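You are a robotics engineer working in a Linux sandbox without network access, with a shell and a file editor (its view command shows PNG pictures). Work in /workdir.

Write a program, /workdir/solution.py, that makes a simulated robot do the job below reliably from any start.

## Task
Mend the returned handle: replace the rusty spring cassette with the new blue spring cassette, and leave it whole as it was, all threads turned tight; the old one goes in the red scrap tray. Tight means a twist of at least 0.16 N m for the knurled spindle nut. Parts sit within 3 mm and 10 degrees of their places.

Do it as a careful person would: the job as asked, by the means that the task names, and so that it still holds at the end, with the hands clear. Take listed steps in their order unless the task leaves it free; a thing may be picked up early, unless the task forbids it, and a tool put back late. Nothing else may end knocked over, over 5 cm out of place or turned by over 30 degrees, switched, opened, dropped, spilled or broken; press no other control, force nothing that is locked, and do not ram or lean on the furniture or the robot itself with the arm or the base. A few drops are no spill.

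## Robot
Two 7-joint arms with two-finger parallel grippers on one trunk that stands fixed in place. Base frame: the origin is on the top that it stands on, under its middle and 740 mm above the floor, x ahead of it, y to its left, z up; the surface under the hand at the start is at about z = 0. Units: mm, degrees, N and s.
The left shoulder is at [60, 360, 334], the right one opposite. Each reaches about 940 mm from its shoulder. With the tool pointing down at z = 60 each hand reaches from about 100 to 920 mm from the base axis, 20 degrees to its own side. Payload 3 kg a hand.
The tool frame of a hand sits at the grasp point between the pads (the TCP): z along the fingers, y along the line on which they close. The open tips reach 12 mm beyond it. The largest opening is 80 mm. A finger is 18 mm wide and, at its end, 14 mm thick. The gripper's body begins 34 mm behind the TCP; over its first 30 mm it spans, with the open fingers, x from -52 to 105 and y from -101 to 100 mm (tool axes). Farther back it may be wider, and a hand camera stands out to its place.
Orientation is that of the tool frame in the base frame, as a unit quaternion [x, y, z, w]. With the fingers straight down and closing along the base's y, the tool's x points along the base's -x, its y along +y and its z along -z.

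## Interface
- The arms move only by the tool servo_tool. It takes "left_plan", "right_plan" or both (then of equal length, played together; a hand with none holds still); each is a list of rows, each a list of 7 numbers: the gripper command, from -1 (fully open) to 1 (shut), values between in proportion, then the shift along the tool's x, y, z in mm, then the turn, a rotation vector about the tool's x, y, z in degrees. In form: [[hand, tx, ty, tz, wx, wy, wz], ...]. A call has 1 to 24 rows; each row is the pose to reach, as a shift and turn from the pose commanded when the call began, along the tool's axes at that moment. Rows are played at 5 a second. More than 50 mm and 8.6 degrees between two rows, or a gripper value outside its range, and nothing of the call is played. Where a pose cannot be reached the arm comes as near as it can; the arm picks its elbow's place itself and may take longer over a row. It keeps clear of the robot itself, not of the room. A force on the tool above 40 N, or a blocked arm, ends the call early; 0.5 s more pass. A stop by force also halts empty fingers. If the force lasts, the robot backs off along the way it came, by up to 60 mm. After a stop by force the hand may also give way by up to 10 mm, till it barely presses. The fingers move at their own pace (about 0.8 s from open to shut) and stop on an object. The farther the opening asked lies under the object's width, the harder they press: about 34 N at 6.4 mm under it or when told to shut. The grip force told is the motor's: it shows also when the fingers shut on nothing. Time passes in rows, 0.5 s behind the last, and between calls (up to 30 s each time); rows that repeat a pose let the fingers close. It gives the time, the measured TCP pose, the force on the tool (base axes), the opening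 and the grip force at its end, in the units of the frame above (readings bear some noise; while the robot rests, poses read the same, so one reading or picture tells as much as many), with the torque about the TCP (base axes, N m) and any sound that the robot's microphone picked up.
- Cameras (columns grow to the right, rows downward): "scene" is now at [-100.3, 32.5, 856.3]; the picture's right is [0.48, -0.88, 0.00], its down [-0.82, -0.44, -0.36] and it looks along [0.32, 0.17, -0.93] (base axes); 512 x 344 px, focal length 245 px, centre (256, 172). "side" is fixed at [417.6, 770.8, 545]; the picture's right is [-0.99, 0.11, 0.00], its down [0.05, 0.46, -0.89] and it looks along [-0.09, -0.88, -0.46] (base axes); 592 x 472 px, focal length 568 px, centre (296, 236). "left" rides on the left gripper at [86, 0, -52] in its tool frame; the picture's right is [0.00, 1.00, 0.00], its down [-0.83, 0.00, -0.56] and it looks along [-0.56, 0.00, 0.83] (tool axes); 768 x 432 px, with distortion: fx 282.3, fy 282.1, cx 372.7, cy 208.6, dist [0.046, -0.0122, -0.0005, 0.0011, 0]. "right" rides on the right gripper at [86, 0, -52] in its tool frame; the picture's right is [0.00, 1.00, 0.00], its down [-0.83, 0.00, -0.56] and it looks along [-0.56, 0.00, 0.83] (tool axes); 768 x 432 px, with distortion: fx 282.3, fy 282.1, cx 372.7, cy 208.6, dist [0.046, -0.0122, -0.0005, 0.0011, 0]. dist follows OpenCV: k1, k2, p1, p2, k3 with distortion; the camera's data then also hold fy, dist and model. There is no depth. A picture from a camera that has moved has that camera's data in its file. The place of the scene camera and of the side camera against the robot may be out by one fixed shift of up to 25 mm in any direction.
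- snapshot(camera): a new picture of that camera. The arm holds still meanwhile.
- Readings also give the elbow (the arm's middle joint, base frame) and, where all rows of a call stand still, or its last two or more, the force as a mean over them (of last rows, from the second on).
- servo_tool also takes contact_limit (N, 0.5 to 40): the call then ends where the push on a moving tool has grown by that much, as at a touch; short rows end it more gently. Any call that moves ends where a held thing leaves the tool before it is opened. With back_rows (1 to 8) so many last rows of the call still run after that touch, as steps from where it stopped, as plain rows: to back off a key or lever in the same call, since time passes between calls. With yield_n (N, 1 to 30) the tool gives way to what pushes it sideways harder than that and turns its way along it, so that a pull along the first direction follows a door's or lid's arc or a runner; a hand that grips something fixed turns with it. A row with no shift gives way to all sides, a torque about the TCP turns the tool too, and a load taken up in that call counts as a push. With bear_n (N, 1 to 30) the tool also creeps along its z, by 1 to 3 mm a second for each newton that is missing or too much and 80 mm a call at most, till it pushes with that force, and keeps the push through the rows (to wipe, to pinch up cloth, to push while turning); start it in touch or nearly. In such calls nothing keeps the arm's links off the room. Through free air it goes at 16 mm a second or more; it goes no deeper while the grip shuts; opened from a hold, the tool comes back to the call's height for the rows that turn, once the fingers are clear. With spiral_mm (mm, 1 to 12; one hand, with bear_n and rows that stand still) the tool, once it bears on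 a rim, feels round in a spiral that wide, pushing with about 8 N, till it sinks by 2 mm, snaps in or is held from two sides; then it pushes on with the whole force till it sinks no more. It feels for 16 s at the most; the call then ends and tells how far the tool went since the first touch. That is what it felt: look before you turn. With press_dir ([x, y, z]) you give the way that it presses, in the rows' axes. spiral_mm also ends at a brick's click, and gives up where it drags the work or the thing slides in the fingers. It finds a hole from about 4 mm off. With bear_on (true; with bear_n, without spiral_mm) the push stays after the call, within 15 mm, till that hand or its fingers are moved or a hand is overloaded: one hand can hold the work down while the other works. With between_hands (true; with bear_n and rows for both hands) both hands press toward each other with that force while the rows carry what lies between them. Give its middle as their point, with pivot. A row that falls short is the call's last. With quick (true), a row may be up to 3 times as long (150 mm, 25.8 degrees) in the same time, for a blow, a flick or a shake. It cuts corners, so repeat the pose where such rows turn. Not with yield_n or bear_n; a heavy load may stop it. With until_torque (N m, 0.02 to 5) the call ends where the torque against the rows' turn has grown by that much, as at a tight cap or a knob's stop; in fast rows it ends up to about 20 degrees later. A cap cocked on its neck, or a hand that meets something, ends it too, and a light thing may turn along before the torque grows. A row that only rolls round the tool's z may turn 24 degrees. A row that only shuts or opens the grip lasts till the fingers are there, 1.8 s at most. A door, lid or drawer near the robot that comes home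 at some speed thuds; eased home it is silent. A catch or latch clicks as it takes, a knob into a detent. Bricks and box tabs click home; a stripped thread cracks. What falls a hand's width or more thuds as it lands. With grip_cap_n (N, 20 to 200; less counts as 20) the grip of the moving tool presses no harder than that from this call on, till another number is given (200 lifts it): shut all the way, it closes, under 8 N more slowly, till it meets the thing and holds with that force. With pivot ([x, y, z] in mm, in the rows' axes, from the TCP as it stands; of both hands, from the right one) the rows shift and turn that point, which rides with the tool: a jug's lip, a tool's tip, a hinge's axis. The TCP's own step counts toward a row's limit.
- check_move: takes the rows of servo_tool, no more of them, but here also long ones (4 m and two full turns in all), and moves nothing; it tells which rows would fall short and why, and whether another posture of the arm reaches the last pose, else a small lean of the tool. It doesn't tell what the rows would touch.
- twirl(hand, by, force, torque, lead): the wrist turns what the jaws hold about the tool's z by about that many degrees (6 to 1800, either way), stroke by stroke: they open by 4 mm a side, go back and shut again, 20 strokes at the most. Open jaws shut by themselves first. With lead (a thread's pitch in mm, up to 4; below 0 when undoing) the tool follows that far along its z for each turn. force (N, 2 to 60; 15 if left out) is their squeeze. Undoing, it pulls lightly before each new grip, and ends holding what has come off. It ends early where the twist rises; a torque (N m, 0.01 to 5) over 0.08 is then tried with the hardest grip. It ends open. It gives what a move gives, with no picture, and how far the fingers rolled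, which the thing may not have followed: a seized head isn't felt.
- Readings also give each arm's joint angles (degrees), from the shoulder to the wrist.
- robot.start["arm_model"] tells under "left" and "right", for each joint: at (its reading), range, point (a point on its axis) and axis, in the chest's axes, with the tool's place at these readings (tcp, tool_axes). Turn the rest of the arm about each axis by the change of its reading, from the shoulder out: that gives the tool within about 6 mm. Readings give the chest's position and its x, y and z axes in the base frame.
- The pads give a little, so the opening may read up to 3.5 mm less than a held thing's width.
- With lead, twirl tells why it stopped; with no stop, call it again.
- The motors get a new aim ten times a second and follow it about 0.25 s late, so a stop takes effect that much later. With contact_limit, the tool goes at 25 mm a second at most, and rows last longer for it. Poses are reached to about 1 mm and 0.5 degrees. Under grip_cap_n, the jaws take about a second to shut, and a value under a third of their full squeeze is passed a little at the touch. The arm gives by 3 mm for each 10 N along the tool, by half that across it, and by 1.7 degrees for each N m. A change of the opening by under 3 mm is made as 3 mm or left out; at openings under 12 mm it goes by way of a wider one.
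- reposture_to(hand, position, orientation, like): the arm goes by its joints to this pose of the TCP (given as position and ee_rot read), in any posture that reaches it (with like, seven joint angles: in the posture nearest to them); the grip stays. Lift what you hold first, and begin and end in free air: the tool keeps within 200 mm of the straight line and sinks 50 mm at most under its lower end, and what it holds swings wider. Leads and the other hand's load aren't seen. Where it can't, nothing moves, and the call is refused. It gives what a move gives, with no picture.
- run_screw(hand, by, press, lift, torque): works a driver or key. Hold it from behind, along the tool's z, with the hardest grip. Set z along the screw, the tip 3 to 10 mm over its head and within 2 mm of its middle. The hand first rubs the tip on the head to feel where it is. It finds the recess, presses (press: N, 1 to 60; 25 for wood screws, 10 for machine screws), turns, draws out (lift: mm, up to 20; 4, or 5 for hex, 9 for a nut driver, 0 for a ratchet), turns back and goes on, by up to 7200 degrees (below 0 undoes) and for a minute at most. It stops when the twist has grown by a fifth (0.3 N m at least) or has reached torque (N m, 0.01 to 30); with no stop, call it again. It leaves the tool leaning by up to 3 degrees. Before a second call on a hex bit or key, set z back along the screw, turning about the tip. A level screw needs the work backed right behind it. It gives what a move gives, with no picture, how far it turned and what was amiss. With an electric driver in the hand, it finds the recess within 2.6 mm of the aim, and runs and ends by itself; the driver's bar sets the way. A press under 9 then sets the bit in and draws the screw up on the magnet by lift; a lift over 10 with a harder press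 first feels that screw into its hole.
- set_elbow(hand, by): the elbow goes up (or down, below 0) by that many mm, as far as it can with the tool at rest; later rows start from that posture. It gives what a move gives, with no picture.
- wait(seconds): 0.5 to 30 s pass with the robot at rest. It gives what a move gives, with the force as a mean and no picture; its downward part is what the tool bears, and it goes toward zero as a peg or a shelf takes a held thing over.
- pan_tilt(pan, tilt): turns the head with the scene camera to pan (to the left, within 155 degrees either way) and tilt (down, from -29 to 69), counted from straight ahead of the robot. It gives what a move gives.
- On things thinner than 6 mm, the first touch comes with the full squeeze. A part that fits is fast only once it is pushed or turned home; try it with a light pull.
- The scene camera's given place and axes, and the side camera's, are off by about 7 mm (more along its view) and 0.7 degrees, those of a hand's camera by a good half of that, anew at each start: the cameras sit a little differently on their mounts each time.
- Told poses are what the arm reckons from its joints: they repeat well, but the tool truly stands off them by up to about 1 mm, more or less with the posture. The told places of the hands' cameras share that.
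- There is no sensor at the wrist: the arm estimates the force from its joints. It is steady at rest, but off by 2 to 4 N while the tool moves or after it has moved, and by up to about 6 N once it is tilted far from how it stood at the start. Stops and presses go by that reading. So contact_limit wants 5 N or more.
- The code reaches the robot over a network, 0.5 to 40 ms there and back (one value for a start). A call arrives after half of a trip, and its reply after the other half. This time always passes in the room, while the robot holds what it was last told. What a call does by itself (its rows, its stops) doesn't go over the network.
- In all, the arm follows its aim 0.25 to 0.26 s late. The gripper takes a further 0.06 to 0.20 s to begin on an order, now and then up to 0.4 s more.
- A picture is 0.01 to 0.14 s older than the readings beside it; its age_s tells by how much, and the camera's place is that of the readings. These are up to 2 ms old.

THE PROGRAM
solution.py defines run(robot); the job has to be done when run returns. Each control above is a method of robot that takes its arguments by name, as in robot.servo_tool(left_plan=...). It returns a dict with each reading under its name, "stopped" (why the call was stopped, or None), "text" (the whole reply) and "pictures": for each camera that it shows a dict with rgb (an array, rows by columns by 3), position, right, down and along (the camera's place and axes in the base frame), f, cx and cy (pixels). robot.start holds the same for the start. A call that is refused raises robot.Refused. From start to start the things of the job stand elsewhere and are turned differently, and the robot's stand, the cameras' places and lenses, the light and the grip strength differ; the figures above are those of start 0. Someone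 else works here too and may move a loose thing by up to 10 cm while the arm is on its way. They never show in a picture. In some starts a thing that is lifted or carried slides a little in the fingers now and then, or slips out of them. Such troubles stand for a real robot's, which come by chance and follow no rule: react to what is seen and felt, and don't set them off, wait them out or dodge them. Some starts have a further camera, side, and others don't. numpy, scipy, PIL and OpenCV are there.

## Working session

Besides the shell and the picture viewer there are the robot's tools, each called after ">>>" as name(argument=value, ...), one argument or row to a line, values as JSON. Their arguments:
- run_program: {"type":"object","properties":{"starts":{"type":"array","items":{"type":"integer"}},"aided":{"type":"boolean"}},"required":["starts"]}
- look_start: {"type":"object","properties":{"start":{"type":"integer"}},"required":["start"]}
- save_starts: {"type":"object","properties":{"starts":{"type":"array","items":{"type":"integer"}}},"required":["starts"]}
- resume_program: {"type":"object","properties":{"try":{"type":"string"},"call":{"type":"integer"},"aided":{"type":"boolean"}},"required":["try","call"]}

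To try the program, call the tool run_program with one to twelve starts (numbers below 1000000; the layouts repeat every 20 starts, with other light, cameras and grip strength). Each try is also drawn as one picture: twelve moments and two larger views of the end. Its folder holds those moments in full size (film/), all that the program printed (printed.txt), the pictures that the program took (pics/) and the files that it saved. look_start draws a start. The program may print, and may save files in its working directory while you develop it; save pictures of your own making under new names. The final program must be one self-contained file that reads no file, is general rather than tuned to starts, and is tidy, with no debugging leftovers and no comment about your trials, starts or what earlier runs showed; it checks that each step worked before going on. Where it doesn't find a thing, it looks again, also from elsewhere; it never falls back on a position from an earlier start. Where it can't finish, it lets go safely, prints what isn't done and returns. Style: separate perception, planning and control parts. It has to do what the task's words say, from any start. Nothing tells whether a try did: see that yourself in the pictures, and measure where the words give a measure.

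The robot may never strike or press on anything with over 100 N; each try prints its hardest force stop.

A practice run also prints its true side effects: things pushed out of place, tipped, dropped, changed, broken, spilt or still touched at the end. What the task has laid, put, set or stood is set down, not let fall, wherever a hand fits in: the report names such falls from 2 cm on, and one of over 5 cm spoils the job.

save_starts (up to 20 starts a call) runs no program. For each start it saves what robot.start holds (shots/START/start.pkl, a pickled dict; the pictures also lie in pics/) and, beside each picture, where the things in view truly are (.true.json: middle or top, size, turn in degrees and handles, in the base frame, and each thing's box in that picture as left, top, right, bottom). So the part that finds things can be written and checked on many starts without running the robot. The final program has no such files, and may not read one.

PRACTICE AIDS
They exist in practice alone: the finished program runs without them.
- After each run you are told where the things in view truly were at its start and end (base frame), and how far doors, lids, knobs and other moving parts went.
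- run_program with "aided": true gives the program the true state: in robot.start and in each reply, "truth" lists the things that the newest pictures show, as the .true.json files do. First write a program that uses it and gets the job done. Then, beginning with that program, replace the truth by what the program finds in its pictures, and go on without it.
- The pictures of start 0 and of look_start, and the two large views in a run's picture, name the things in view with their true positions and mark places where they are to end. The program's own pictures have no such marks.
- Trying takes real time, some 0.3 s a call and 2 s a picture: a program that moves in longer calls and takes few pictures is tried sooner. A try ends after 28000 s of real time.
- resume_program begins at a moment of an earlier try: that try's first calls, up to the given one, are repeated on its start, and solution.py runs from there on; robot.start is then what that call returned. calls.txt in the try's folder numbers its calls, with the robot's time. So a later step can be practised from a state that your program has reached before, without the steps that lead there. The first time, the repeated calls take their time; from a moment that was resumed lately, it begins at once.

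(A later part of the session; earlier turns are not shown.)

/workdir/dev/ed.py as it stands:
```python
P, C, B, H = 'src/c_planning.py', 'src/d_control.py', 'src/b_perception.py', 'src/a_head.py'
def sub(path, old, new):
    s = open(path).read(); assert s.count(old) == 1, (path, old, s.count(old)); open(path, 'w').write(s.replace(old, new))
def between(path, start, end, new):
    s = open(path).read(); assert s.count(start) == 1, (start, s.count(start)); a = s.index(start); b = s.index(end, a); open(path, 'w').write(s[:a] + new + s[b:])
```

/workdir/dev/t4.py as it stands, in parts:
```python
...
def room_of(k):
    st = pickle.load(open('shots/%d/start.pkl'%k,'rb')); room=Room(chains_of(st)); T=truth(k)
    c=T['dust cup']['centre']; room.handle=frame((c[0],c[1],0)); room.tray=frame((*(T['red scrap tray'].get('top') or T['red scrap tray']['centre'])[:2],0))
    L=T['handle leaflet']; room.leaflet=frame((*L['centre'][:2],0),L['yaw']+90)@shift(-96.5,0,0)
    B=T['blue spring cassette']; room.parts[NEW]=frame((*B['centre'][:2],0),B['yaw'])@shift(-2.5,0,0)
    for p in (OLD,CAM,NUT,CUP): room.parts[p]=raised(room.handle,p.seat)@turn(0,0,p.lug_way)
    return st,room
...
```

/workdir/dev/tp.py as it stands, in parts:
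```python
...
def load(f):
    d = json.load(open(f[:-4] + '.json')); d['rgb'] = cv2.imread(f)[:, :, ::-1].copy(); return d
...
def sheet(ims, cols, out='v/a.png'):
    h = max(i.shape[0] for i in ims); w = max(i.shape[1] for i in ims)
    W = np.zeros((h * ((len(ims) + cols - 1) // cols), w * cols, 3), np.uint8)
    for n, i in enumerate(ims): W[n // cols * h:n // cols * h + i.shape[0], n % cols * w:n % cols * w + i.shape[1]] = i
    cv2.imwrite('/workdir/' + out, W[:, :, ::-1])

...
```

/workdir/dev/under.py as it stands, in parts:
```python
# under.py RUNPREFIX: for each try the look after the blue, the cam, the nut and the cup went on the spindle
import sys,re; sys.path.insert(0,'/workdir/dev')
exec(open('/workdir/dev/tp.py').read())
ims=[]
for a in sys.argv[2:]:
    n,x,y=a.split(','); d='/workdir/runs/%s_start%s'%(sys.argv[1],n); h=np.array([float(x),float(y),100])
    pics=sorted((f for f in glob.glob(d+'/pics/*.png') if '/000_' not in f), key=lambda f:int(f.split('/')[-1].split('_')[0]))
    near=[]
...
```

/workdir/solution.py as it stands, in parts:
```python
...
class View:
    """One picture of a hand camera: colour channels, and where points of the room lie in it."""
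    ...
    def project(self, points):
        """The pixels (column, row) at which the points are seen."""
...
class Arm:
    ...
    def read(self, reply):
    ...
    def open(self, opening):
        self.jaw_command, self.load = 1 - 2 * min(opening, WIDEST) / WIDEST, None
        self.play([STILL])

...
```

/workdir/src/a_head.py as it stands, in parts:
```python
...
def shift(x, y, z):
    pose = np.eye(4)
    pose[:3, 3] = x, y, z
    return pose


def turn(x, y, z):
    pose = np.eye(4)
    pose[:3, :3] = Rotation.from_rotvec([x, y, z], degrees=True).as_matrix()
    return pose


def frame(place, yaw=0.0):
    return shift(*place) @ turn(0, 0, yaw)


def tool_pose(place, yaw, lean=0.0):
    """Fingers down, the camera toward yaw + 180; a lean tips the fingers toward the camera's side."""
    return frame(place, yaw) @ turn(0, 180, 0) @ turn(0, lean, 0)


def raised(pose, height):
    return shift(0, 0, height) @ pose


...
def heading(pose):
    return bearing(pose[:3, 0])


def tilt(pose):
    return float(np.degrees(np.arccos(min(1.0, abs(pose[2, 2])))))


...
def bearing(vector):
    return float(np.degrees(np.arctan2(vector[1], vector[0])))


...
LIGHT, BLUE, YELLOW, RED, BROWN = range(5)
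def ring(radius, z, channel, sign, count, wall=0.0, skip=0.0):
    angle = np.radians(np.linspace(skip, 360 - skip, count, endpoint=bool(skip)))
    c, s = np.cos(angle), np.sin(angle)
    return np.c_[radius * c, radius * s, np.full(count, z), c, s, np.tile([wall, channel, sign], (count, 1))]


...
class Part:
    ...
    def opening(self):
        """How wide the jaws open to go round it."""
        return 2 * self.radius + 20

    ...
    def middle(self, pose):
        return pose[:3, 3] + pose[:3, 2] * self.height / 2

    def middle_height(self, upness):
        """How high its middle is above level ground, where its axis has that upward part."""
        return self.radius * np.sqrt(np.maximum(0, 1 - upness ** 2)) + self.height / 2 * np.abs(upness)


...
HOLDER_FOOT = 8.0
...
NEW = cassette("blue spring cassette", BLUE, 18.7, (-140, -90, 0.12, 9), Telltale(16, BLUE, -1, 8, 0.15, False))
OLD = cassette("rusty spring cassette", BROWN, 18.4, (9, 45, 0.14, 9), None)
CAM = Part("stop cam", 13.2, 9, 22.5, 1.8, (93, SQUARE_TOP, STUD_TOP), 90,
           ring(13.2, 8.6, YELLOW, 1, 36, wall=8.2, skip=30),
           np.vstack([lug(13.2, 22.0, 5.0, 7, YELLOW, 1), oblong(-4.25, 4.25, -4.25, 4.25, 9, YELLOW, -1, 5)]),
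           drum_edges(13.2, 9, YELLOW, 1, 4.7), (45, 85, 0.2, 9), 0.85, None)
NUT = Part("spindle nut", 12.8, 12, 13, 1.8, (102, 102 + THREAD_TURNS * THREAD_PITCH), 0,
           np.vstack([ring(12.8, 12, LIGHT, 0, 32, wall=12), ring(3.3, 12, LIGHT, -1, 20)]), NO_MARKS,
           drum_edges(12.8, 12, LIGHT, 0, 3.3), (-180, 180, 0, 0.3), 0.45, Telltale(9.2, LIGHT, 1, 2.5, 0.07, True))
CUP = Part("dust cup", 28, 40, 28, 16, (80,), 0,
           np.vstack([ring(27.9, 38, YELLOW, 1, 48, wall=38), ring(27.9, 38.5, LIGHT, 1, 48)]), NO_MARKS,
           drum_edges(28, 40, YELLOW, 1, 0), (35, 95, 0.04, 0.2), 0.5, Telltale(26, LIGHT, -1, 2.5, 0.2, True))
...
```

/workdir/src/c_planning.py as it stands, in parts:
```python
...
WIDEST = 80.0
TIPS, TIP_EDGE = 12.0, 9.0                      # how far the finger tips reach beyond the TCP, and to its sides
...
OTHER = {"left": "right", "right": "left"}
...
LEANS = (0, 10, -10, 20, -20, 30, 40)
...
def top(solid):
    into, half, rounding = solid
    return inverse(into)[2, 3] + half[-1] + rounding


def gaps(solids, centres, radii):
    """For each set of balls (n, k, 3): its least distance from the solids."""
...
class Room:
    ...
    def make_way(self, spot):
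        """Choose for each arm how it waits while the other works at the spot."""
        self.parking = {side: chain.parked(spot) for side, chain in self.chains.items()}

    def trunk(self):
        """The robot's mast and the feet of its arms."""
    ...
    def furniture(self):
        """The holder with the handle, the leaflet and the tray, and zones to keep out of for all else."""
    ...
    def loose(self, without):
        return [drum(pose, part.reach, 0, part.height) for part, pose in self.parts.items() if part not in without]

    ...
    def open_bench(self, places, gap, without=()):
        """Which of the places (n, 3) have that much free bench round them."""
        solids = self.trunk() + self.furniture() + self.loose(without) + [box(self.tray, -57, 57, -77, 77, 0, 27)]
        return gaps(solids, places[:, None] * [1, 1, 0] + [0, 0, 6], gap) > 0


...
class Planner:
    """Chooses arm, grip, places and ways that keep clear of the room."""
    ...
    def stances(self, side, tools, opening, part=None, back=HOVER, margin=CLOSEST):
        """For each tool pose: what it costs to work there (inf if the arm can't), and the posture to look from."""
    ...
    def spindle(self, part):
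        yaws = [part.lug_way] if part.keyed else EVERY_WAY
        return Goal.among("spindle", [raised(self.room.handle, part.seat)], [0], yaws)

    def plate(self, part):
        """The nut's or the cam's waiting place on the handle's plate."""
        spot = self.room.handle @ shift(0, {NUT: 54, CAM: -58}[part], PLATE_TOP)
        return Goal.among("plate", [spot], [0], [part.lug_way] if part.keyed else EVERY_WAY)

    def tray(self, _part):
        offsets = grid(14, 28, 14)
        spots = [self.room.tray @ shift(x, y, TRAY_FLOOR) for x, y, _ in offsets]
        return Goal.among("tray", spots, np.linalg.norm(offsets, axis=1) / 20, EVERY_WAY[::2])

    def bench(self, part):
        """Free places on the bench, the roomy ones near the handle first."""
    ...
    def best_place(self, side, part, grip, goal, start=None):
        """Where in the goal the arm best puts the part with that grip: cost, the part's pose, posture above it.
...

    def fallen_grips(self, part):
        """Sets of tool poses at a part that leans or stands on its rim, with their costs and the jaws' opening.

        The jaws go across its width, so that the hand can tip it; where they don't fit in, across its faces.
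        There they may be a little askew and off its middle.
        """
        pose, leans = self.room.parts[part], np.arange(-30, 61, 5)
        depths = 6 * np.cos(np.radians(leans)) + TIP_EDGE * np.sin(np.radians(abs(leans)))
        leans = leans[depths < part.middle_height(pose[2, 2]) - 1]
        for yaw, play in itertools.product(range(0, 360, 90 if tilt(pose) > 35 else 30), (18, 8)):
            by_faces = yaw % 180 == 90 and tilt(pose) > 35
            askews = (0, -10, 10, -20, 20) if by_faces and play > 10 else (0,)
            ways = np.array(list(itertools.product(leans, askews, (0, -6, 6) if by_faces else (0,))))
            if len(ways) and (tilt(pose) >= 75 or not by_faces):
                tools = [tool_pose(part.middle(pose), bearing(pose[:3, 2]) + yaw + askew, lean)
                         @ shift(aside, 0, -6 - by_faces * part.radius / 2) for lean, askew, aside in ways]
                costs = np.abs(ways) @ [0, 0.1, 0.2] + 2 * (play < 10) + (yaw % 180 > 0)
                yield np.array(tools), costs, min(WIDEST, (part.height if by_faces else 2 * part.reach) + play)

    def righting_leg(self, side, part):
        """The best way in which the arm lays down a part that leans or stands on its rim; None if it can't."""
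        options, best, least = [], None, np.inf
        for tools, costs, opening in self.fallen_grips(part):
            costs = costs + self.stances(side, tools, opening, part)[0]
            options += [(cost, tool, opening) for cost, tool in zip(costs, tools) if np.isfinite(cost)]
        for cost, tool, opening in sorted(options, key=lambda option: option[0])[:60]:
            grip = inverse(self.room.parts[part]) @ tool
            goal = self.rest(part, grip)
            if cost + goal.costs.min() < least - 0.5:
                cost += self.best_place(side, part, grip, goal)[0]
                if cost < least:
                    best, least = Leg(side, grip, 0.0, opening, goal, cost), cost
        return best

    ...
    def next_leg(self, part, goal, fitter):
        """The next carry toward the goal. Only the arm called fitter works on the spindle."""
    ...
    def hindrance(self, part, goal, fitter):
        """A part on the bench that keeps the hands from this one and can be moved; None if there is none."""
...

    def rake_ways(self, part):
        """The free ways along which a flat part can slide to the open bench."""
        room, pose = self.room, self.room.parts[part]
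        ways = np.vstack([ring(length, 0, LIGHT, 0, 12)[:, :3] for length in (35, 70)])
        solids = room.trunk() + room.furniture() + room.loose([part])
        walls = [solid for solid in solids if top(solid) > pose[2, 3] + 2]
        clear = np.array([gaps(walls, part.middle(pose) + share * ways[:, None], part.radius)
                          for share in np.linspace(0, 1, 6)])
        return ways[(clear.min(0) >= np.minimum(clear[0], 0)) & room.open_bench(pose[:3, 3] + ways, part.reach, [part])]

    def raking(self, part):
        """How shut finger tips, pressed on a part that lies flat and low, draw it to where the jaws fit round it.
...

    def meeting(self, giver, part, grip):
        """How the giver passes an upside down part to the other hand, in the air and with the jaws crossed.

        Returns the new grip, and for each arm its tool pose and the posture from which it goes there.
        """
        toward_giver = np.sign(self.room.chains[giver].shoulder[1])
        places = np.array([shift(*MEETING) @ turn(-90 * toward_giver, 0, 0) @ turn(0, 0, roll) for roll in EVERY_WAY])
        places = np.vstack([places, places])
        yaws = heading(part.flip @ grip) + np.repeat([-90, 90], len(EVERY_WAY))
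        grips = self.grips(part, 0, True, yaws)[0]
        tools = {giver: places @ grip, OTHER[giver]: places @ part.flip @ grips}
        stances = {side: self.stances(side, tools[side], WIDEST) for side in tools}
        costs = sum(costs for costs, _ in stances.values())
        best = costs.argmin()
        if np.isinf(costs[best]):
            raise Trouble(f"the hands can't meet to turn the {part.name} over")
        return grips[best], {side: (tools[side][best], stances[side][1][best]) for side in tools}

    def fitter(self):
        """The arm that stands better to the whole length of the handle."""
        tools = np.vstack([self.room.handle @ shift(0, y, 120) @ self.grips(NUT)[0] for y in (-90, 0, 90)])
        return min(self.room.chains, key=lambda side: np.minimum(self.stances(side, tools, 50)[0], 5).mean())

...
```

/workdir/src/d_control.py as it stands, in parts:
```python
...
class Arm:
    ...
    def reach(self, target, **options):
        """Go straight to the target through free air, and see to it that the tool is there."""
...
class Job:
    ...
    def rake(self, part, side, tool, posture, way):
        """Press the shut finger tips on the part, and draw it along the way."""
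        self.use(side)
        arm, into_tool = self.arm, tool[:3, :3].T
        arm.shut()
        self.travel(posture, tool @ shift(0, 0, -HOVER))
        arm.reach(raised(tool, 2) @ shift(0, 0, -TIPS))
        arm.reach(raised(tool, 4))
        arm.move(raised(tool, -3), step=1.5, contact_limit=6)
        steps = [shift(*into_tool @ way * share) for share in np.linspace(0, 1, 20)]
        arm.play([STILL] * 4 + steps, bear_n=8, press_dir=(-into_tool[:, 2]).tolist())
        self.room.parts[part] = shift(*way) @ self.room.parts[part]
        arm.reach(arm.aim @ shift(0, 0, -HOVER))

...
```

View /workdir/v/a.png

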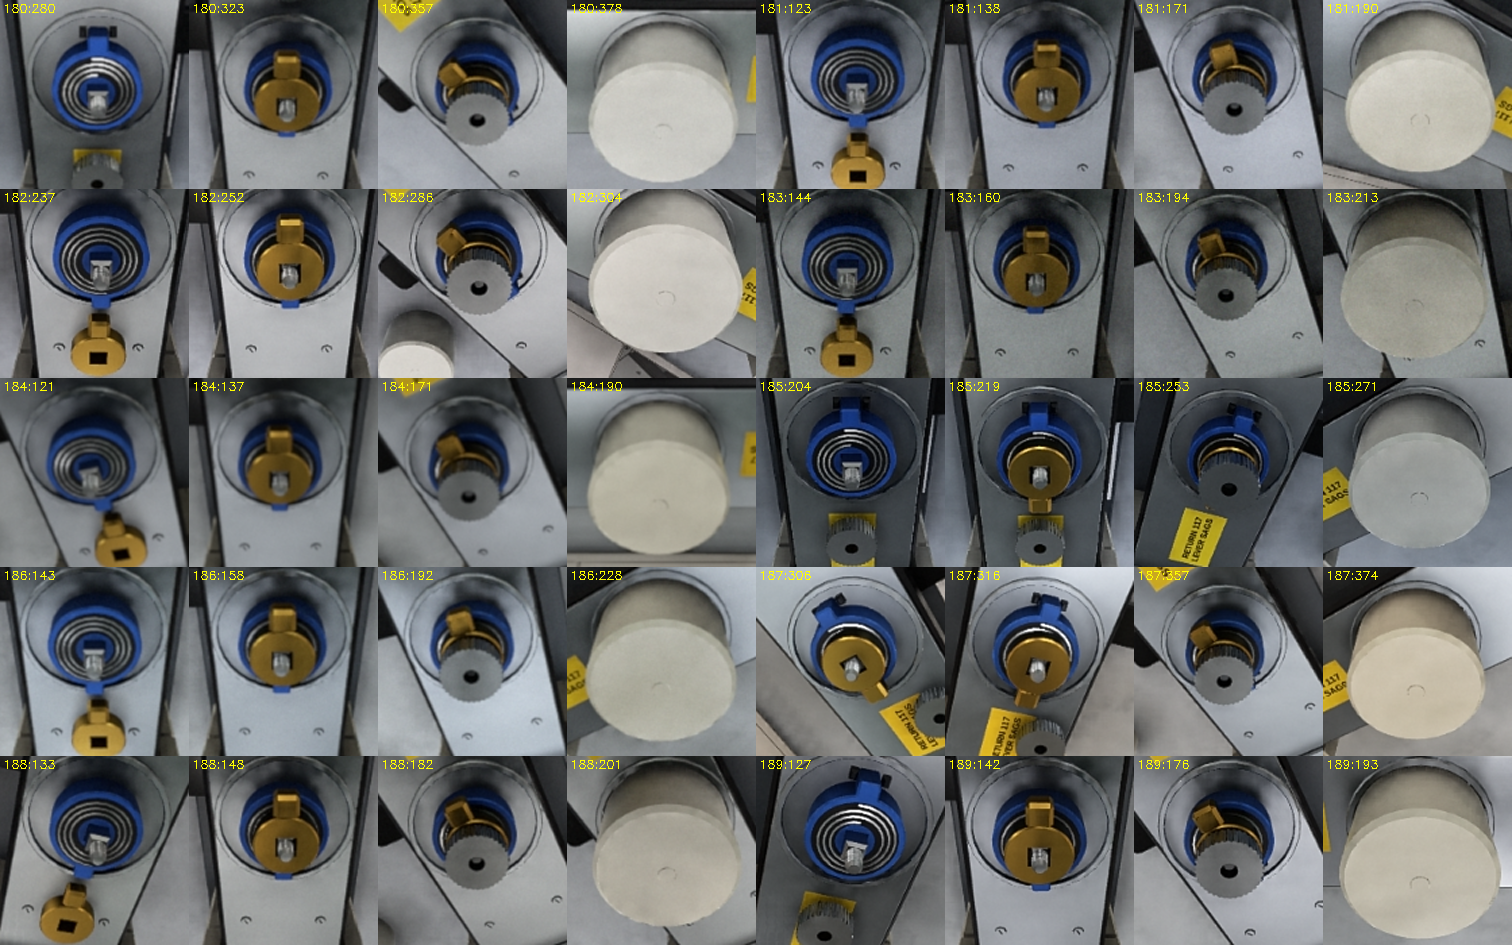

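>>> run_program(
  starts=[190,191,192,193,194,195,196,197,198,199],
)

```text
start 190: the program ran to its end; ended at 767 s after 253 calls; force stops 0; side effects: none; picture: runs/051_start190/film.png
truly, at the start (base frame, mm): blue spring cassette middle [334.0, -247.0, 7.0], turned 85.0 degrees; dust cup middle [200.0, -20.0, 100.0], turned -90.0 degrees; red scrap tray top [190.0, 260.0, 4.0], turned -90.0 degrees; returns carton middle [520.0, 410.0, 65.0], turned -88.0 degrees; foam block middle [770.0, 340.0, 130.0]; handle leaflet middle [511.0, -78.0, 133.0], turned -90.0 degrees; foam block middle [870.0, 340.0, 130.0]; test bin middle [520.0, -500.0, 38.0], turned -93.0 degrees
truly, at the end (base frame, mm): blue spring cassette middle [200.0, -22.0, 87.0], turned -90.0 degrees; dust cup middle [200.0, -20.0, 100.0], turned -120.0 degrees; rusty spring cassette middle [200.0, 263.0, 11.0], turned 150.0 degrees; red scrap tray top [190.0, 260.0, 4.0], turned -90.0 degrees
Done: find the handle, the tray and the new cassette
Done: take off the dust cup
Done: take off the nut
Done: take off the stop cam
Done: put the rusty cassette in the scrap tray
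The blue spring cassette: the jaws did not close on it. Trying again.
Done: fit the blue cassette
Done: fit the stop cam
Done: fit the nut and turn it tight
Done: press on the dust cup

start 191: the program ran to its end; ended at 925 s after 362 calls; force stops 0; side effects: none; picture: runs/051_start191/film.png
truly, at the start (base frame, mm): blue spring cassette middle [364.0, -225.0, 7.0], turned 66.0 degrees; dust cup middle [300.0, -20.0, 100.0], turned -90.0 degrees; red scrap tray top [290.0, 260.0, 4.0], turned -90.0 degrees; handle leaflet middle [554.0, 25.0, 133.0], turned -101.0 degrees; foam block middle [870.0, 340.0, 130.0]; returns carton middle [620.0, 410.0, 65.0], turned -88.0 degrees; test bin middle [620.0, -500.0, 38.0], turned -93.0 degrees; foam block middle [970.0, 340.0, 130.0]
truly, at the end (base frame, mm): blue spring cassette middle [300.0, -23.0, 87.0], turned -92.0 degrees; dust cup middle [300.0, -20.0, 100.0], turned -75.0 degrees; rusty spring cassette middle [308.0, 259.0, 11.0], turned -2.0 degrees; red scrap tray top [290.0, 260.0, 4.0], turned -90.0 degrees
Done: find the handle, the tray and the new cassette
Done: take off the dust cup
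Done: take off the nut
The stop cam: it has slipped out of the fingers. Trying again.
Done: take off the stop cam
Done: put the rusty cassette in the scrap tray
Done: fit the blue cassette
Done: fit the stop cam
Done: fit the nut and turn it tight
Done: press on the dust cup

start 192: the program ran to its end; ended at 665 s after 197 calls; force stops 0; side effects: none; picture: runs/051_start192/film.png
truly, at the start (base frame, mm): blue spring cassette middle [396.0, 30.0, 7.0], turned 148.0 degrees; dust cup middle [300.0, -20.0, 100.0], turned -90.0 degrees; red scrap tray top [290.0, 260.0, 4.0], turned -90.0 degrees; handle leaflet middle [576.0, -1.0, 133.0], turned -80.0 degrees; returns carton middle [620.0, 410.0, 65.0], turned -88.0 degrees; open lock box middle [1000.0, 20.0, 155.0], turned 90.0 degrees; red scrap tray middle [290.0, 260.0, 13.0], turned -90.0 degrees; foam block middle [870.0, 340.0, 130.0]
truly, at the end (base frame, mm): blue spring cassette middle [300.0, -23.0, 87.0], turned -91.0 degrees; dust cup middle [300.0, -20.0, 100.0], turned -90.0 degrees; rusty spring cassette middle [306.0, 260.0, 11.0], turned -58.0 degrees; red scrap tray top [290.0, 260.0, 4.0], turned -90.0 degrees
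Done: find the handle, the tray and the new cassette
Done: take off the dust cup
Done: take off the nut
Done: take off the stop cam
The rusty spring cassette: it has slipped out of the fingers. Trying again.
Done: put the rusty cassette in the scrap tray
Done: fit the blue cassette
Done: fit the stop cam
Done: fit the nut and turn it tight
Done: press on the dust cup

start 193: the program ran to its end; ended at 949 s after 349 calls; force stops 0; side effects: none; picture: runs/051_start193/film.png
truly, at the start (base frame, mm): blue spring cassette middle [133.0, -135.0, 7.0], turned -4.0 degrees; dust cup middle [300.0, -120.0, 100.0], turned -90.0 degrees; red scrap tray top [290.0, 160.0, 4.0], turned -90.0 degrees; returns carton middle [620.0, 310.0, 65.0], turned -88.0 degrees; handle leaflet middle [582.0, -152.0, 133.0], turned -96.0 degrees; foam block middle [870.0, 240.0, 130.0]; red scrap tray middle [290.0, 160.0, 13.0], turned -90.0 degrees
truly, at the end (base frame, mm): blue spring cassette middle [300.0, -122.0, 87.0], turned -89.0 degrees; dust cup middle [300.0, -120.0, 100.0], turned 180.0 degrees; rusty spring cassette middle [299.0, 158.0, 11.0], turned -121.0 degrees; red scrap tray top [290.0, 160.0, 4.0], turned -90.0 degrees; test bin middle [620.0, -600.0, 38.0], turned -93.0 degrees
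Done: find the handle, the tray and the new cassette
Done: take off the dust cup
Done: take off the nut
Done: take off the stop cam
The rusty spring cassette: it is not seen where it should be. Trying again.
Done: put the rusty cassette in the scrap tray
Done: fit the blue cassette
The stop cam: it has slipped out of the fingers. Trying again.
Done: fit the stop cam
Done: fit the nut and turn it tight
Done: press on the dust cup

start 194: the program ran to its end; ended at 678 s after 219 calls; force stops 0; side effects: none; picture: runs/051_start194/film.png
truly, at the start (base frame, mm): blue spring cassette middle [250.0, -181.0, 7.0], turned -146.0 degrees; dust cup middle [250.0, 30.0, 100.0], turned -90.0 degrees; red scrap tray top [240.0, 310.0, 4.0], turned -90.0 degrees; returns carton middle [570.0, 460.0, 65.0], turned -88.0 degrees; handle leaflet middle [553.0, -47.0, 133.0], turned -93.0 degrees; foam block middle [820.0, 390.0, 130.0]; red scrap tray middle [240.0, 310.0, 13.0], turned -90.0 degrees; test bin middle [570.0, -450.0, 38.0], turned -93.0 degrees
truly, at the end (base frame, mm): blue spring cassette middle [250.0, 27.0, 87.0], turned -92.0 degrees; knurled spindle nut middle [250.0, 30.0, 108.0], turned 165.0 degrees; dust cup middle [250.0, 30.0, 100.0], turned -30.0 degrees; rusty spring cassette middle [241.0, 310.0, 11.0], turned -27.0 degrees; red scrap tray top [240.0, 310.0, 4.0], turned -90.0 degrees; returns carton middle [570.0, 460.0, 65.0], turned -88.0 degrees
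Done: find the handle, the tray and the new cassette
Done: take off the dust cup
Done: take off the nut
Done: take off the stop cam
Done: put the rusty cassette in the scrap tray
The blue spring cassette: it has slipped out of the fingers. Trying again.
Done: fit the blue cassette
Done: fit the stop cam
Done: fit the nut and turn it tight
Done: press on the dust cup

start 195: the program ran to its end; ended at 421 s after 150 calls; force stops 0; side effects: none; picture: runs/051_start195/film.png
truly, at the start (base frame, mm): blue spring cassette middle [37.0, -111.0, 7.0], turned -15.0 degrees; dust cup middle [250.0, 30.0, 100.0], turned -90.0 degrees; red scrap tray top [240.0, 310.0, 4.0], turned -90.0 degrees; handle leaflet middle [457.0, -33.0, 133.0], turned -101.0 degrees; returns carton middle [570.0, 460.0, 65.0], turned -88.0 degrees; foam block middle [820.0, 390.0, 130.0]; red scrap tray middle [240.0, 310.0, 13.0], turned -90.0 degrees; open lock box middle [950.0, 70.0, 155.0], turned 90.0 degrees; foam block middle [920.0, 390.0, 130.0]
truly, at the end (base frame, mm): blue spring cassette middle [37.0, -111.0, 7.0], turned -15.0 degrees; stop cam middle [250.0, -24.0, 85.0], turned -91.0 degrees; knurled spindle nut middle [250.0, 83.0, 86.0], turned 169.0 degrees; dust cup middle [100.0, 160.0, 20.0], turned 30.0 degrees; rusty spring cassette middle [259.0, 195.0, 12.0], turned -78.0 degrees; red scrap tray top [240.0, 310.0, 4.0], turned -90.0 degrees
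Done: find the handle, the tray and the new cassette
Done: take off the dust cup
Done: take off the nut
Done: take off the stop cam
The rusty spring cassette: it has slipped out of the fingers. Trying again.
Stopped: no arm can carry the rusty spring cassette to its place. Not done: put the rusty cassette in the scrap tray; fit the blue cassette; fit the stop cam; fit the nut and turn it tight; press on the dust cup.

start 196: the program ran to its end; ended at 622 s after 185 calls; force stops 0; side effects: none; picture: runs/051_start196/film.png
truly, at the start (base frame, mm): blue spring cassette middle [348.0, -196.0, 7.0], turned 110.0 degrees; dust cup middle [300.0, 80.0, 100.0], turned -90.0 degrees; red scrap tray top [290.0, 360.0, 4.0], turned -90.0 degrees; handle leaflet middle [494.0, 98.0, 133.0], turned -82.0 degrees; returns carton middle [620.0, 510.0, 65.0], turned -88.0 degrees; foam block middle [870.0, 440.0, 130.0]; red scrap tray middle [290.0, 360.0, 13.0], turned -90.0 degrees
truly, at the end (base frame, mm): blue spring cassette middle [300.0, 78.0, 87.0], turned -89.0 degrees; dust cup middle [300.0, 80.0, 100.0], turned -45.0 degrees; rusty spring cassette middle [300.0, 358.0, 11.0], turned 179.0 degrees; red scrap tray top [290.0, 360.0, 4.0], turned -90.0 degrees; returns carton middle [620.0, 510.0, 65.0], turned -88.0 degrees
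Done: find the handle, the tray and the new cassette
Done: take off the dust cup
Done: take off the nut
Done: take off the stop cam
Done: put the rusty cassette in the scrap tray
Done: fit the blue cassette
Done: fit the stop cam
Done: fit the nut and turn it tight
Done: press on the dust cup

start 197: the program ran to its end; ended at 713 s after 211 calls; force stops 0; side effects: none; picture: runs/051_start197/film.png
truly, at the start (base frame, mm): blue spring cassette middle [115.0, 28.0, 7.0], turned 88.0 degrees; dust cup middle [250.0, -20.0, 100.0], turned -90.0 degrees; red scrap tray top [240.0, 260.0, 4.0], turned -90.0 degrees; handle leaflet middle [499.0, -11.0, 133.0], turned -90.0 degrees; returns carton middle [570.0, 410.0, 65.0], turned -88.0 degrees; foam block middle [820.0, 340.0, 130.0]; foam block middle [920.0, 340.0, 130.0]
truly, at the end (base frame, mm): blue spring cassette middle [250.0, -23.0, 87.0], turned -90.0 degrees; dust cup middle [250.0, -20.0, 100.0], turned -105.0 degrees; rusty spring cassette middle [256.0, 262.0, 11.0], turned -2.0 degrees; red scrap tray top [240.0, 260.0, 4.0], turned -90.0 degrees; test bin middle [570.0, -500.0, 38.0], turned -93.0 degrees
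Done: find the handle, the tray and the new cassette
Done: take off the dust cup
Done: take off the nut
Done: take off the stop cam
Done: put the rusty cassette in the scrap tray
Done: fit the blue cassette
Done: fit the stop cam
Done: fit the nut and turn it tight
The dust cup: it has slipped out of the fingers. Trying again.
Done: press on the dust cup

start 198: the program ran to its end; ended at 708 s after 193 calls; force stops 0; side effects: none; picture: runs/051_start198/film.png
truly, at the start (base frame, mm): blue spring cassette middle [359.0, -122.0, 7.0], turned -111.0 degrees; dust cup middle [250.0, -170.0, 100.0], turned -90.0 degrees; red scrap tray top [240.0, 110.0, 4.0], turned -90.0 degrees; handle leaflet middle [531.0, -184.0, 133.0], turned -96.0 degrees
truly, at the end (base frame, mm): blue spring cassette middle [250.0, -173.0, 87.0], turned -90.0 degrees; dust cup middle [250.0, -170.0, 100.0], turned -105.0 degrees; rusty spring cassette middle [258.0, 110.0, 11.0], turned 7.0 degrees; red scrap tray top [240.0, 110.0, 4.0], turned -90.0 degrees; test bin middle [570.0, -650.0, 38.0], turned -93.0 degrees
Done: find the handle, the tray and the new cassette
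Done: take off the dust cup
Done: take off the nut
Done: take off the stop cam
Done: put the rusty cassette in the scrap tray
Done: fit the blue cassette
Done: fit the stop cam
Done: fit the nut and turn it tight
Done: press on the dust cup

start 199: the program ran to its end; ended at 701 s after 214 calls; force stops 0; side effects: none; picture: runs/051_start199/film.png
truly, at the start (base frame, mm): blue spring cassette middle [182.0, -147.0, 7.0], turned 120.0 degrees; dust cup middle [300.0, 30.0, 100.0], turned -90.0 degrees; red scrap tray top [290.0, 310.0, 4.0], turned -90.0 degrees; handle leaflet middle [501.0, -48.0, 133.0], turned -103.0 degrees; returns carton middle [620.0, 460.0, 65.0], turned -88.0 degrees; foam block middle [870.0, 390.0, 130.0]; red scrap tray middle [290.0, 310.0, 13.0], turned -90.0 degrees; test bin middle [620.0, -450.0, 38.0], turned -93.0 degrees
truly, at the end (base frame, mm): blue spring cassette middle [300.0, 27.0, 87.0], turned -92.0 degrees; dust cup middle [300.0, 30.0, 100.0], turned -105.0 degrees; rusty spring cassette middle [293.0, 310.0, 11.0], turned -29.0 degrees; red scrap tray top [290.0, 310.0, 4.0], turned -90.0 degrees
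Done: find the handle, the tray and the new cassette
Done: take off the dust cup
Done: take off the nut
Done: take off the stop cam
Done: put the rusty cassette in the scrap tray
Done: fit the blue cassette
Done: fit the stop cam
Done: fit the nut and turn it tight
Done: press on the dust cup
```

```bash
cd /workdir; md5sum solution.py; cat src/*.py | md5sum; ls runs/051_start195/pics | grep png | tail -12; tail -62 runs/051_start195/calls.txt | awk '{printf "%s:%s ", $1, $4}'; echo; cat > dev/last.py <<'EOF'
# last.py run x,y,z count half k cols -> v/a.png
import sys; sys.path.insert(0,'/workdir/dev')
exec(open('/workdir/dev/tp.py').read())
h=np.array([float(x) for x in sys.argv[2].split(',')]); half,k=int(sys.argv[4]),float(sys.argv[5]); ims=[]
pics=sorted((f for f in glob.glob('/workdir/runs/'+sys.argv[1]+'/pics/*.png') if '/000_' not in f), key=lambda f:int(f.split('/')[-1].split('_')[0]))
for f in pics[-int(sys.argv[3]):]:
    p=load(f); v=View(p,np.zeros(6)); u=np.clip(v.project(h[None])[0],0,[767,431]).astype(int)
    im=cv2.copyMakeBorder(p['rgb'],200,200,200,200,0)[u[1]+200-half:u[1]+200+half,u[0]+200-half:u[0]+200+half]
    im=cv2.resize(im,None,fx=k,fy=k,interpolation=cv2.INTER_CUBIC); cv2.putText(im,f.split('/')[-1],(3,12),0,.4,(255,255,0),1); ims.append(im)
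sheet(ims,int(sys.argv[6]))
EOF
OMP_NUM_THREADS=1 python3 dev/last.py 051_start195 259,195,12 6 110 2 3
```

```text
02a934c78709584a3f57093bf2ce0b8a  solution.py
02a934c78709584a3f57093bf2ce0b8a  -
121_right.png
124_right.png
127_right.png
130_right.png
139_left.png
141_left.png
143_left.png
146_left.png
150_left.png
153_left.png
157_left.png
163_left.png
89:snapshot 90:reposture_to 91:reposture_to 92:reposture_to 93:reposture_to 94:snapshot 95:reposture_to 96:reposture_to 97:snapshot 98:reposture_to 99:snapshot 100:reposture_to 101:snapshot 102:reposture_to 103:snapshot 104:reposture_to 105:snapshot 106:reposture_to 107:reposture_to 108:snapshot 109:reposture_to 110:reposture_to 111:snapshot 112:reposture_to 113:reposture_to 114:reposture_to 115:reposture_to 116:reposture_to 117:reposture_to 118:reposture_to 119:snapshot 120:reposture_to 121:snapshot 122:reposture_to 123:snapshot 124:reposture_to 125:reposture_to 126:snapshot 127:reposture_to 128:reposture_to 129:snapshot 130:reposture_to 131:reposture_to 132:snapshot 133:reposture_to 134:reposture_to 135:reposture_to 136:snapshot 137:reposture_to 138:reposture_to 139:reposture_to 140:reposture_to 141:reposture_to 142:snapshot 143:servo_tool 144:reposture_to 145:reposture_to 146:reposture_to 147:reposture_to 148:reposture_to 149:reposture_to 150:reposture_to 
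```

View /workdir/v/a.png

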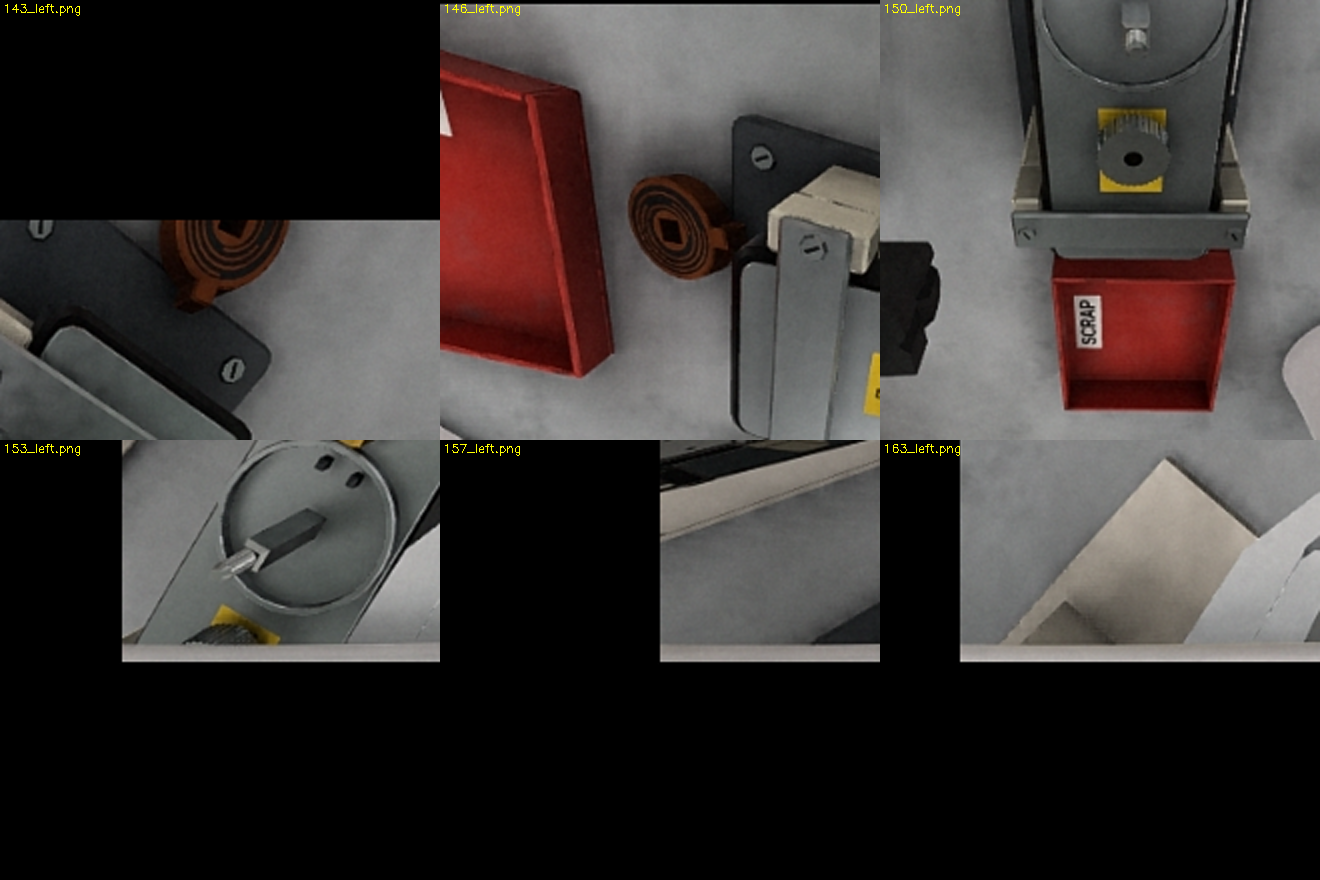

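```bash
cd /workdir; cat dev/t57.py; sed -n 1,45p dev/t4.py; ls shots | tr '\n' ' '
```

```text
import sys; sys.path.insert(0,'/workdir/dev')
exec(open('/workdir/dev/t4.py').read().split("if __name__")[0])
PARTS={p.name:p for p in (NEW,OLD,CAM,NUT,CUP)}
st,room=room_of(12); c=pickle.load(open('runs/043_start132/cases.pkl','rb'))[-1]
room.handle,room.tray,room.leaflet=c['handle'],c['tray'],c['leaflet']; room.parts={PARTS[n]:q for n,q in c['parts'].items()}
room.parts[NUT]=frame((248.5,42.5,8)); P=Planner(room); room.make_way(np.array([248,42,8.]))
t=time.time(); r=P.raking(NUT); print(r and (r[0],desc(r[1]),r[2].round(),r[3].round()),time.time()-t)
st,room=room_of(0); P=Planner(room); room.parts.pop(CUP); room.parts[NEW]=frame((-54,-110,0),37); room.make_way(np.array([-54,-110,0.]))
t=time.time(); r=P.raking(NEW); print(r and (r[0],desc(r[1]),r[2].round(),r[3].round()),time.time()-t)
exec(open('/workdir/dev/tp.py').read())
def truth(k):
    T={}
    for f in glob.glob('shots/%d/pics/*.true.json'%k):
        for t in json.load(open(f))['things']: T[t['name']]=t
    return T
def room_of(k):
    st = pickle.load(open('shots/%d/start.pkl'%k,'rb')); room=Room(chains_of(st)); T=truth(k)
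    c=T['dust cup']['centre']; room.handle=frame((c[0],c[1],0)); room.tray=frame((*(T['red scrap tray'].get('top') or T['red scrap tray']['centre'])[:2],0))
    L=T['handle leaflet']; room.leaflet=frame((*L['centre'][:2],0),L['yaw']+90)@shift(-96.5,0,0)
    B=T['blue spring cassette']; room.parts[NEW]=frame((*B['centre'][:2],0),B['yaw'])@shift(-2.5,0,0)
    for p in (OLD,CAM,NUT,CUP): room.parts[p]=raised(room.handle,p.seat)@turn(0,0,p.lug_way)
    return st,room
def desc(T): return '(%.0f,%.0f,%.0f y%.0f l%.0f)'%(*T[:3,3],wrap(heading(T)+180),tilt(T))
if __name__=='__main__':
  for k in map(int,sys.argv[1:]):
    st,room=room_of(k); P=Planner(room); t=time.time(); fit=P.fitter(); print('==',k,fit,xyz(room.handle),'leaf',xyz(room.leaflet), 'new',xyz(room.parts[NEW]))
    for part,goal in [(CUP,P.bench),(NUT,P.plate),(CAM,P.plate),(OLD,P.tray),(NEW,P.spindle),(CAM,P.spindle),(NUT,P.spindle),(CUP,P.spindle)]:
        g=goal(part)
        for n in range(3):
            t=time.time(); room.make_way(room.parts[part][:3,3]); leg=P.next_leg(part,g,fit)
            if leg is None: print('   NONE',part.name); break
            src=leg.tool(room.parts[part]); c,q=P.stances(leg.side,src[None],leg.opening,part)
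            c2,place,q2=P.best_place(leg.side,part,leg.grip,leg.goal,q[0]); room.parts.pop(part)
            way=P.route(leg.side,q[0],q2,part.opening); room.parts[part]=place
            if part in (NEW,OLD,CUP) or leg.cost>1 or way is None: print('   %-5s %-5s %.1f'%(part.name[:5],leg.side,leg.cost),desc(src),round(leg.aside),'->',desc(place@leg.grip),q[0].round(),q2.round(),'hops',way and len(way),'%.1fs'%(time.time()-t))
            if leg.goal is g: break
0 1 10 11 12 13 14 15 16 17 18 19 2 3 4 5 6 7 8 9 
```

```bash
cd /workdir; cat > dev/t61.py <<'EOF'
# t61.py seed count [part]: how many of the ways to lie round the holder can be taken
import sys; sys.path.insert(0,'/workdir/dev')
exec(open('/workdir/dev/t4.py').read().split("if __name__")[0])
rng=np.random.default_rng(int(sys.argv[1])); part={'old':OLD,'nut':NUT,'cam':CAM,'new':NEW}[sys.argv[3] if len(sys.argv)>3 else 'old']; zone=sys.argv[4] if len(sys.argv)>4 else 'gap'
def lie(mid,b,t): return frame(mid,b)@turn(0,t,0)@shift(0,0,-part.height/2)
def sample():
    r=part.radius; kind=rng.choice(['flat','lean','rim'],p=[.4,.45,.15])
    if zone=='gap': along,edge,wall,far=rng.uniform(-50,50),150,124,203-r
    else: along,edge,wall,far=rng.uniform(-80,80),55,36,110
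    if kind=='flat':
        if rng.random()<.3 and wall+r<edge+3: out,z=rng.uniform(wall+r,edge+3),8
        else: out,z=rng.uniform(edge+r,far),0
        b,t,mid=rng.uniform(0,360),0,z+part.height/2
    elif kind=='lean':
        out=rng.uniform(edge+3,edge+r+(4 if part.keyed else 0)); t=np.degrees(np.arctan(8/(out-edge+r))); b=rng.uniform(-25,25); mid=part.middle_height(np.cos(np.radians(t)))
    else: out,b,t,mid=rng.uniform(edge+r,far),rng.uniform(0,360),90,r
    if zone=='gap': return kind,lie((along,out,mid),b+90,t)
    s=1 if zone=='back' else -1
    return kind,lie((s*out,along,mid),b+(0 if s>0 else 180),t)
tot={}
for i in range(int(sys.argv[2])):
    k=int(rng.integers(20)); kind,pose=sample(); st,room=room_of(k); P=Planner(room); fit=P.fitter()
    for p in (CUP,NUT,CAM):
        g=P.bench(CUP) if p is CUP else P.plate(p)
        if p is CUP: leg=P.next_leg(p,g,fit); room.parts[p]=P.best_place(leg.side,p,leg.grip,leg.goal)[1]
        else: room.parts[p]=g.places[0]
    room.parts[part]=room.handle@pose; room.make_way(room.parts[part][:3,3]); t=time.time()
    if tilt(pose)>1: room.fallen.add(part)
    goal=P.tray(OLD) if part is OLD else P.spindle(part) if part is NEW else P.plate(part)
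    leg=P.next_leg(part,goal,fit); how='grip' if leg else 'hindrance' if P.hindrance(part,goal,fit) else 'rake' if P.raking(part) else 'NONE'
    tot[kind,how]=tot.get((kind,how),0)+1
    if how!='grip': print(k,kind,part.middle(pose).round(),round(tilt(pose)),how,'gap %.0f'%(room.leaflet[0,3]-room.handle[0,3]),'%.0fs'%(time.time()-t),flush=True)
print(sorted((str(a),b,n) for (a,b),n in tot.items()))
EOF
export OMP_NUM_THREADS=1; (timeout 560 python3 dev/t61.py 1 40 old gap > /tmp/o1 2>&1 &) ; timeout 560 python3 dev/t61.py 2 40 old gap > /tmp/o2 2>&1; sleep 15; cat /tmp/o1 /tmp/o2
```

```text
10 lean [ 33. 161.  11.] 15 NONE gap 214 3s
1 lean [  4. 159.  11.] 16 NONE gap 144 3s
10 lean [-22. 163.  11.] 14 NONE gap 214 3s
14 lean [-44. 166.  11.] 13 NONE gap 207 3s
13 lean [-35. 169.  10.] 12 NONE gap 186 2s
10 lean [-31. 169.  10.] 12 NONE gap 214 3s
5 lean [ 39. 161.  11.] 15 NONE gap 114 3s
17 lean [ 42. 169.  10.] 12 NONE gap 152 2s
0 lean [-25. 168.  10.] 12 NONE gap 188 2s
16 lean [-32. 161.  11.] 15 NONE gap 98 3s
12 lean [-39. 165.  11.] 13 NONE gap 181 2s
5 lean [ 15. 161.  11.] 15 NONE gap 114 3s
6 lean [-16. 164.  11.] 14 NONE gap 108 3s
12 rim [-26. 173.  19.] 90 NONE gap 181 5s
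17 lean [ 20. 156.  12.] 18 NONE gap 152 4s
5 lean [ 16. 162.  11.] 15 NONE gap 114 3s
9 lean [-13. 162.  11.] 15 NONE gap 173 3s
11 lean [ 42. 167.  10.] 13 NONE gap 159 2s
11 lean [-29. 156.  12.] 18 NONE gap 159 4s
[('flat', 'grip', 12), ('lean', 'NONE', 18), ('lean', 'grip', 3), ('rim', 'NONE', 1), ('rim', 'grip', 6)]
16 flat [ 31. 149.  14.] 0 NONE gap 98 46s
5 flat [-44. 149.  14.] 0 NONE gap 114 43s
5 lean [ 17. 161.  11.] 15 NONE gap 114 3s
6 lean [ 39. 168.  10.] 12 NONE gap 108 2s
2 lean [  2. 165.  11.] 13 NONE gap 95 3s
8 lean [-16. 163.  11.] 14 NONE gap 215 3s
3 lean [-40. 162.  11.] 15 NONE gap 91 3s
12 lean [ 44. 168.  10.] 12 NONE gap 181 2s
12 lean [  1. 172.  10.] 11 NONE gap 181 2s
2 lean [-46. 159.  11.] 16 NONE gap 95 3s
13 lean [-49. 159.  11.] 16 NONE gap 186 3s
19 lean [-44. 157.  12.] 18 NONE gap 107 4s
1 lean [-11. 162.  11.] 15 NONE gap 144 3s
17 lean [ 29. 161.  11.] 15 NONE gap 152 3s
16 lean [ 47. 154.  12.] 20 NONE gap 98 4s
12 lean [-31. 164.  11.] 14 NONE gap 181 3s
8 lean [ 32. 155.  12.] 18 NONE gap 215 4s
19 lean [ 38. 155.  12.] 19 NONE gap 107 4s
3 lean [ 46. 153.  13.] 20 NONE gap 91 4s
1 lean [ 41. 158.  12.] 16 NONE gap 144 3s
[('flat', 'NONE', 2), ('flat', 'grip', 11), ('lean', 'NONE', 18), ('lean', 'grip', 1), ('rim', 'grip', 8)]
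```

```bash
cd /workdir; cat > /tmp/e.py <<'EOF'
exec(open('dev/ed.py').read())
between(P, '    def fallen_grips(self, part):', '    def righting_leg', '''    def fallen_grips(self, part):
        """Sets of tool poses at a part that leans or stands on its rim, with their costs and the jaws' opening.

        The jaws go across its width, so that the hand can tip it; where they don't fit in, across its faces.
        There they may be a little askew and off its middle. A part that leans but little may be taken higher up.
        """
        pose = self.room.parts[part]
        steep = tilt(pose) > 35
        for yaw, play in itertools.product(range(0, 360, 90 if steep else 15), (18, 8)):
            by_faces = yaw % 180 == 90 and steep
            ways = np.array(list(itertools.product(
                range(-30, 61, 5), (0, -10, 10, -20, 20) if by_faces and play > 10 else (0,),
                (0, -6, 6) if by_faces else (0,), (0,) if steep else (0, 3, 6))))
            leans = np.radians(np.abs(ways[:, 0]))
            ways = ways[6 * np.cos(leans) + TIP_EDGE * np.sin(leans) - ways[:, 3] < part.middle_height(pose[2, 2]) - 1]
            if len(ways) and (tilt(pose) >= 75 or not by_faces):
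                tools = [tool_pose(part.middle(pose) + [0, 0, higher], bearing(pose[:3, 2]) + yaw + askew, lean)
                         @ shift(aside, 0, -6 - by_faces * part.radius / 2) for lean, askew, aside, higher in ways]
                costs = np.abs(ways) @ [0, 0.1, 0.2, 0.4] + 2 * (play < 10) + (yaw % 180 > 0)
                yield np.array(tools), costs, min(WIDEST, (part.height if by_faces else 2 * part.reach) + play)

''')
between(P, '    def rake_ways(self, part):', '    def meeting', '''    def rake_ways(self, part, pose):
        """The free ways along which a flat part can slide from that pose to the open bench."""
        room = self.room
        ways = np.vstack([ring(length, 0, LIGHT, 0, 12)[:, :3] for length in (35, 70)])
        solids = room.trunk() + room.furniture() + room.loose([part])
        walls = [solid for solid in solids if top(solid) > pose[2, 3] + 2]
        clear = np.array([gaps(walls, part.middle(pose) + share * ways[:, None], part.radius)
                          for share in np.linspace(0, 1, 6)])
        return ways[(clear.min(0) >= np.minimum(clear[0], 0)) & room.open_bench(pose[:3, 3] + ways, part.reach, [part])]

    def raking(self, part):
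        """How shut finger tips, pressed on a part that lies low and about flat, draw it to where the jaws fit round it.

        Returns the arm, its tool pose, the posture from which it goes there, and the way; None if they can't.
        """
        lie, best, least = self.room.parts[part], None, np.inf
        pose = frame(part.middle(lie) - [0, 0, part.height / 2], heading(lie))
        if tilt(lie) > 30 or pose[2, 3] > HOLDER_FOOT + 2:
            return None
        tools = np.array([frame(pose[:3, 3], yaw) @ tool_pose((part.radius / 3, 0, part.height), 0, lean)
                          @ shift(TIP_EDGE * np.sign(lean), 0, -TIPS)
                          for yaw in EVERY_WAY for lean in range(0, 46, 5)])
        grips = np.vstack([self.grips(part, lean, True)[0] for lean in LEANS])
        starts = {side: self.stances(side, tools, 0, part) for side in OTHER}
        for way, (side, (costs, postures)) in itertools.product(self.rake_ways(part, pose), starts.items()):
            usable, end = np.flatnonzero(costs < least), raised(shift(*way), -pose[2, 3])
            if len(usable):
                costs = costs[usable] + sum(self.stances(side, move @ tools[usable], 0, part)[0]
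                                            for move in (shift(*way / 2), end))
                onward = self.stances(side, end @ pose @ grips, part.opening, part)[0].min()
                cost = costs.min() + onward + np.linalg.norm(way) / 20
                if cost < least:
                    best, least = (side, tools[usable[costs.argmin()]], postures[usable[costs.argmin()]], way), cost
        return best

''')
sub(C, '''        arm.reach(raised(tool, 2) @ shift(0, 0, -TIPS))
        arm.reach(raised(tool, 4))
        arm.move(raised(tool, -3), step=1.5, contact_limit=6)
''', '''        arm.reach(raised(tool, 7) @ shift(0, 0, -TIPS))
        arm.reach(raised(tool, 7))
        arm.move(raised(tool, -4), step=1.5, contact_limit=6)
''')
EOF
python3 /tmp/e.py; awk 'length>120 {print FILENAME": "FNR": "$0}' src/*.py; export OMP_NUM_THREADS=1; (timeout 560 python3 dev/t61.py 1 40 old gap > /tmp/o1 2>&1 &) ; timeout 560 python3 dev/t61.py 2 40 old gap > /tmp/o2 2>&1; sleep 10; cat /tmp/o1 /tmp/o2
```

```text
14 lean [-44. 166.  11.] 13 NONE gap 207 17s
5 lean [ 39. 161.  11.] 15 NONE gap 114 19s
5 lean [ 15. 161.  11.] 15 NONE gap 114 19s
12 rim [-26. 173.  19.] 90 NONE gap 181 5s
17 lean [ 20. 156.  12.] 18 rake gap 152 22s
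5 lean [ 16. 162.  11.] 15 NONE gap 114 20s
[('flat', 'grip', 12), ('lean', 'NONE', 4), ('lean', 'grip', 16), ('lean', 'rake', 1), ('rim', 'NONE', 1), ('rim', 'grip', 6)]
16 flat [ 31. 149.  14.] 0 NONE gap 98 46s
5 flat [-44. 149.  14.] 0 NONE gap 114 46s
5 lean [ 17. 161.  11.] 15 NONE gap 114 19s
6 lean [ 39. 168.  10.] 12 NONE gap 108 17s
16 lean [ 47. 154.  12.] 20 NONE gap 98 20s
3 lean [ 46. 153.  13.] 20 rake gap 91 21s
1 lean [ 41. 158.  12.] 16 rake gap 144 19s
[('flat', 'NONE', 2), ('flat', 'grip', 11), ('lean', 'NONE', 3), ('lean', 'grip', 14), ('lean', 'rake', 2), ('rim', 'grip', 8)]
```

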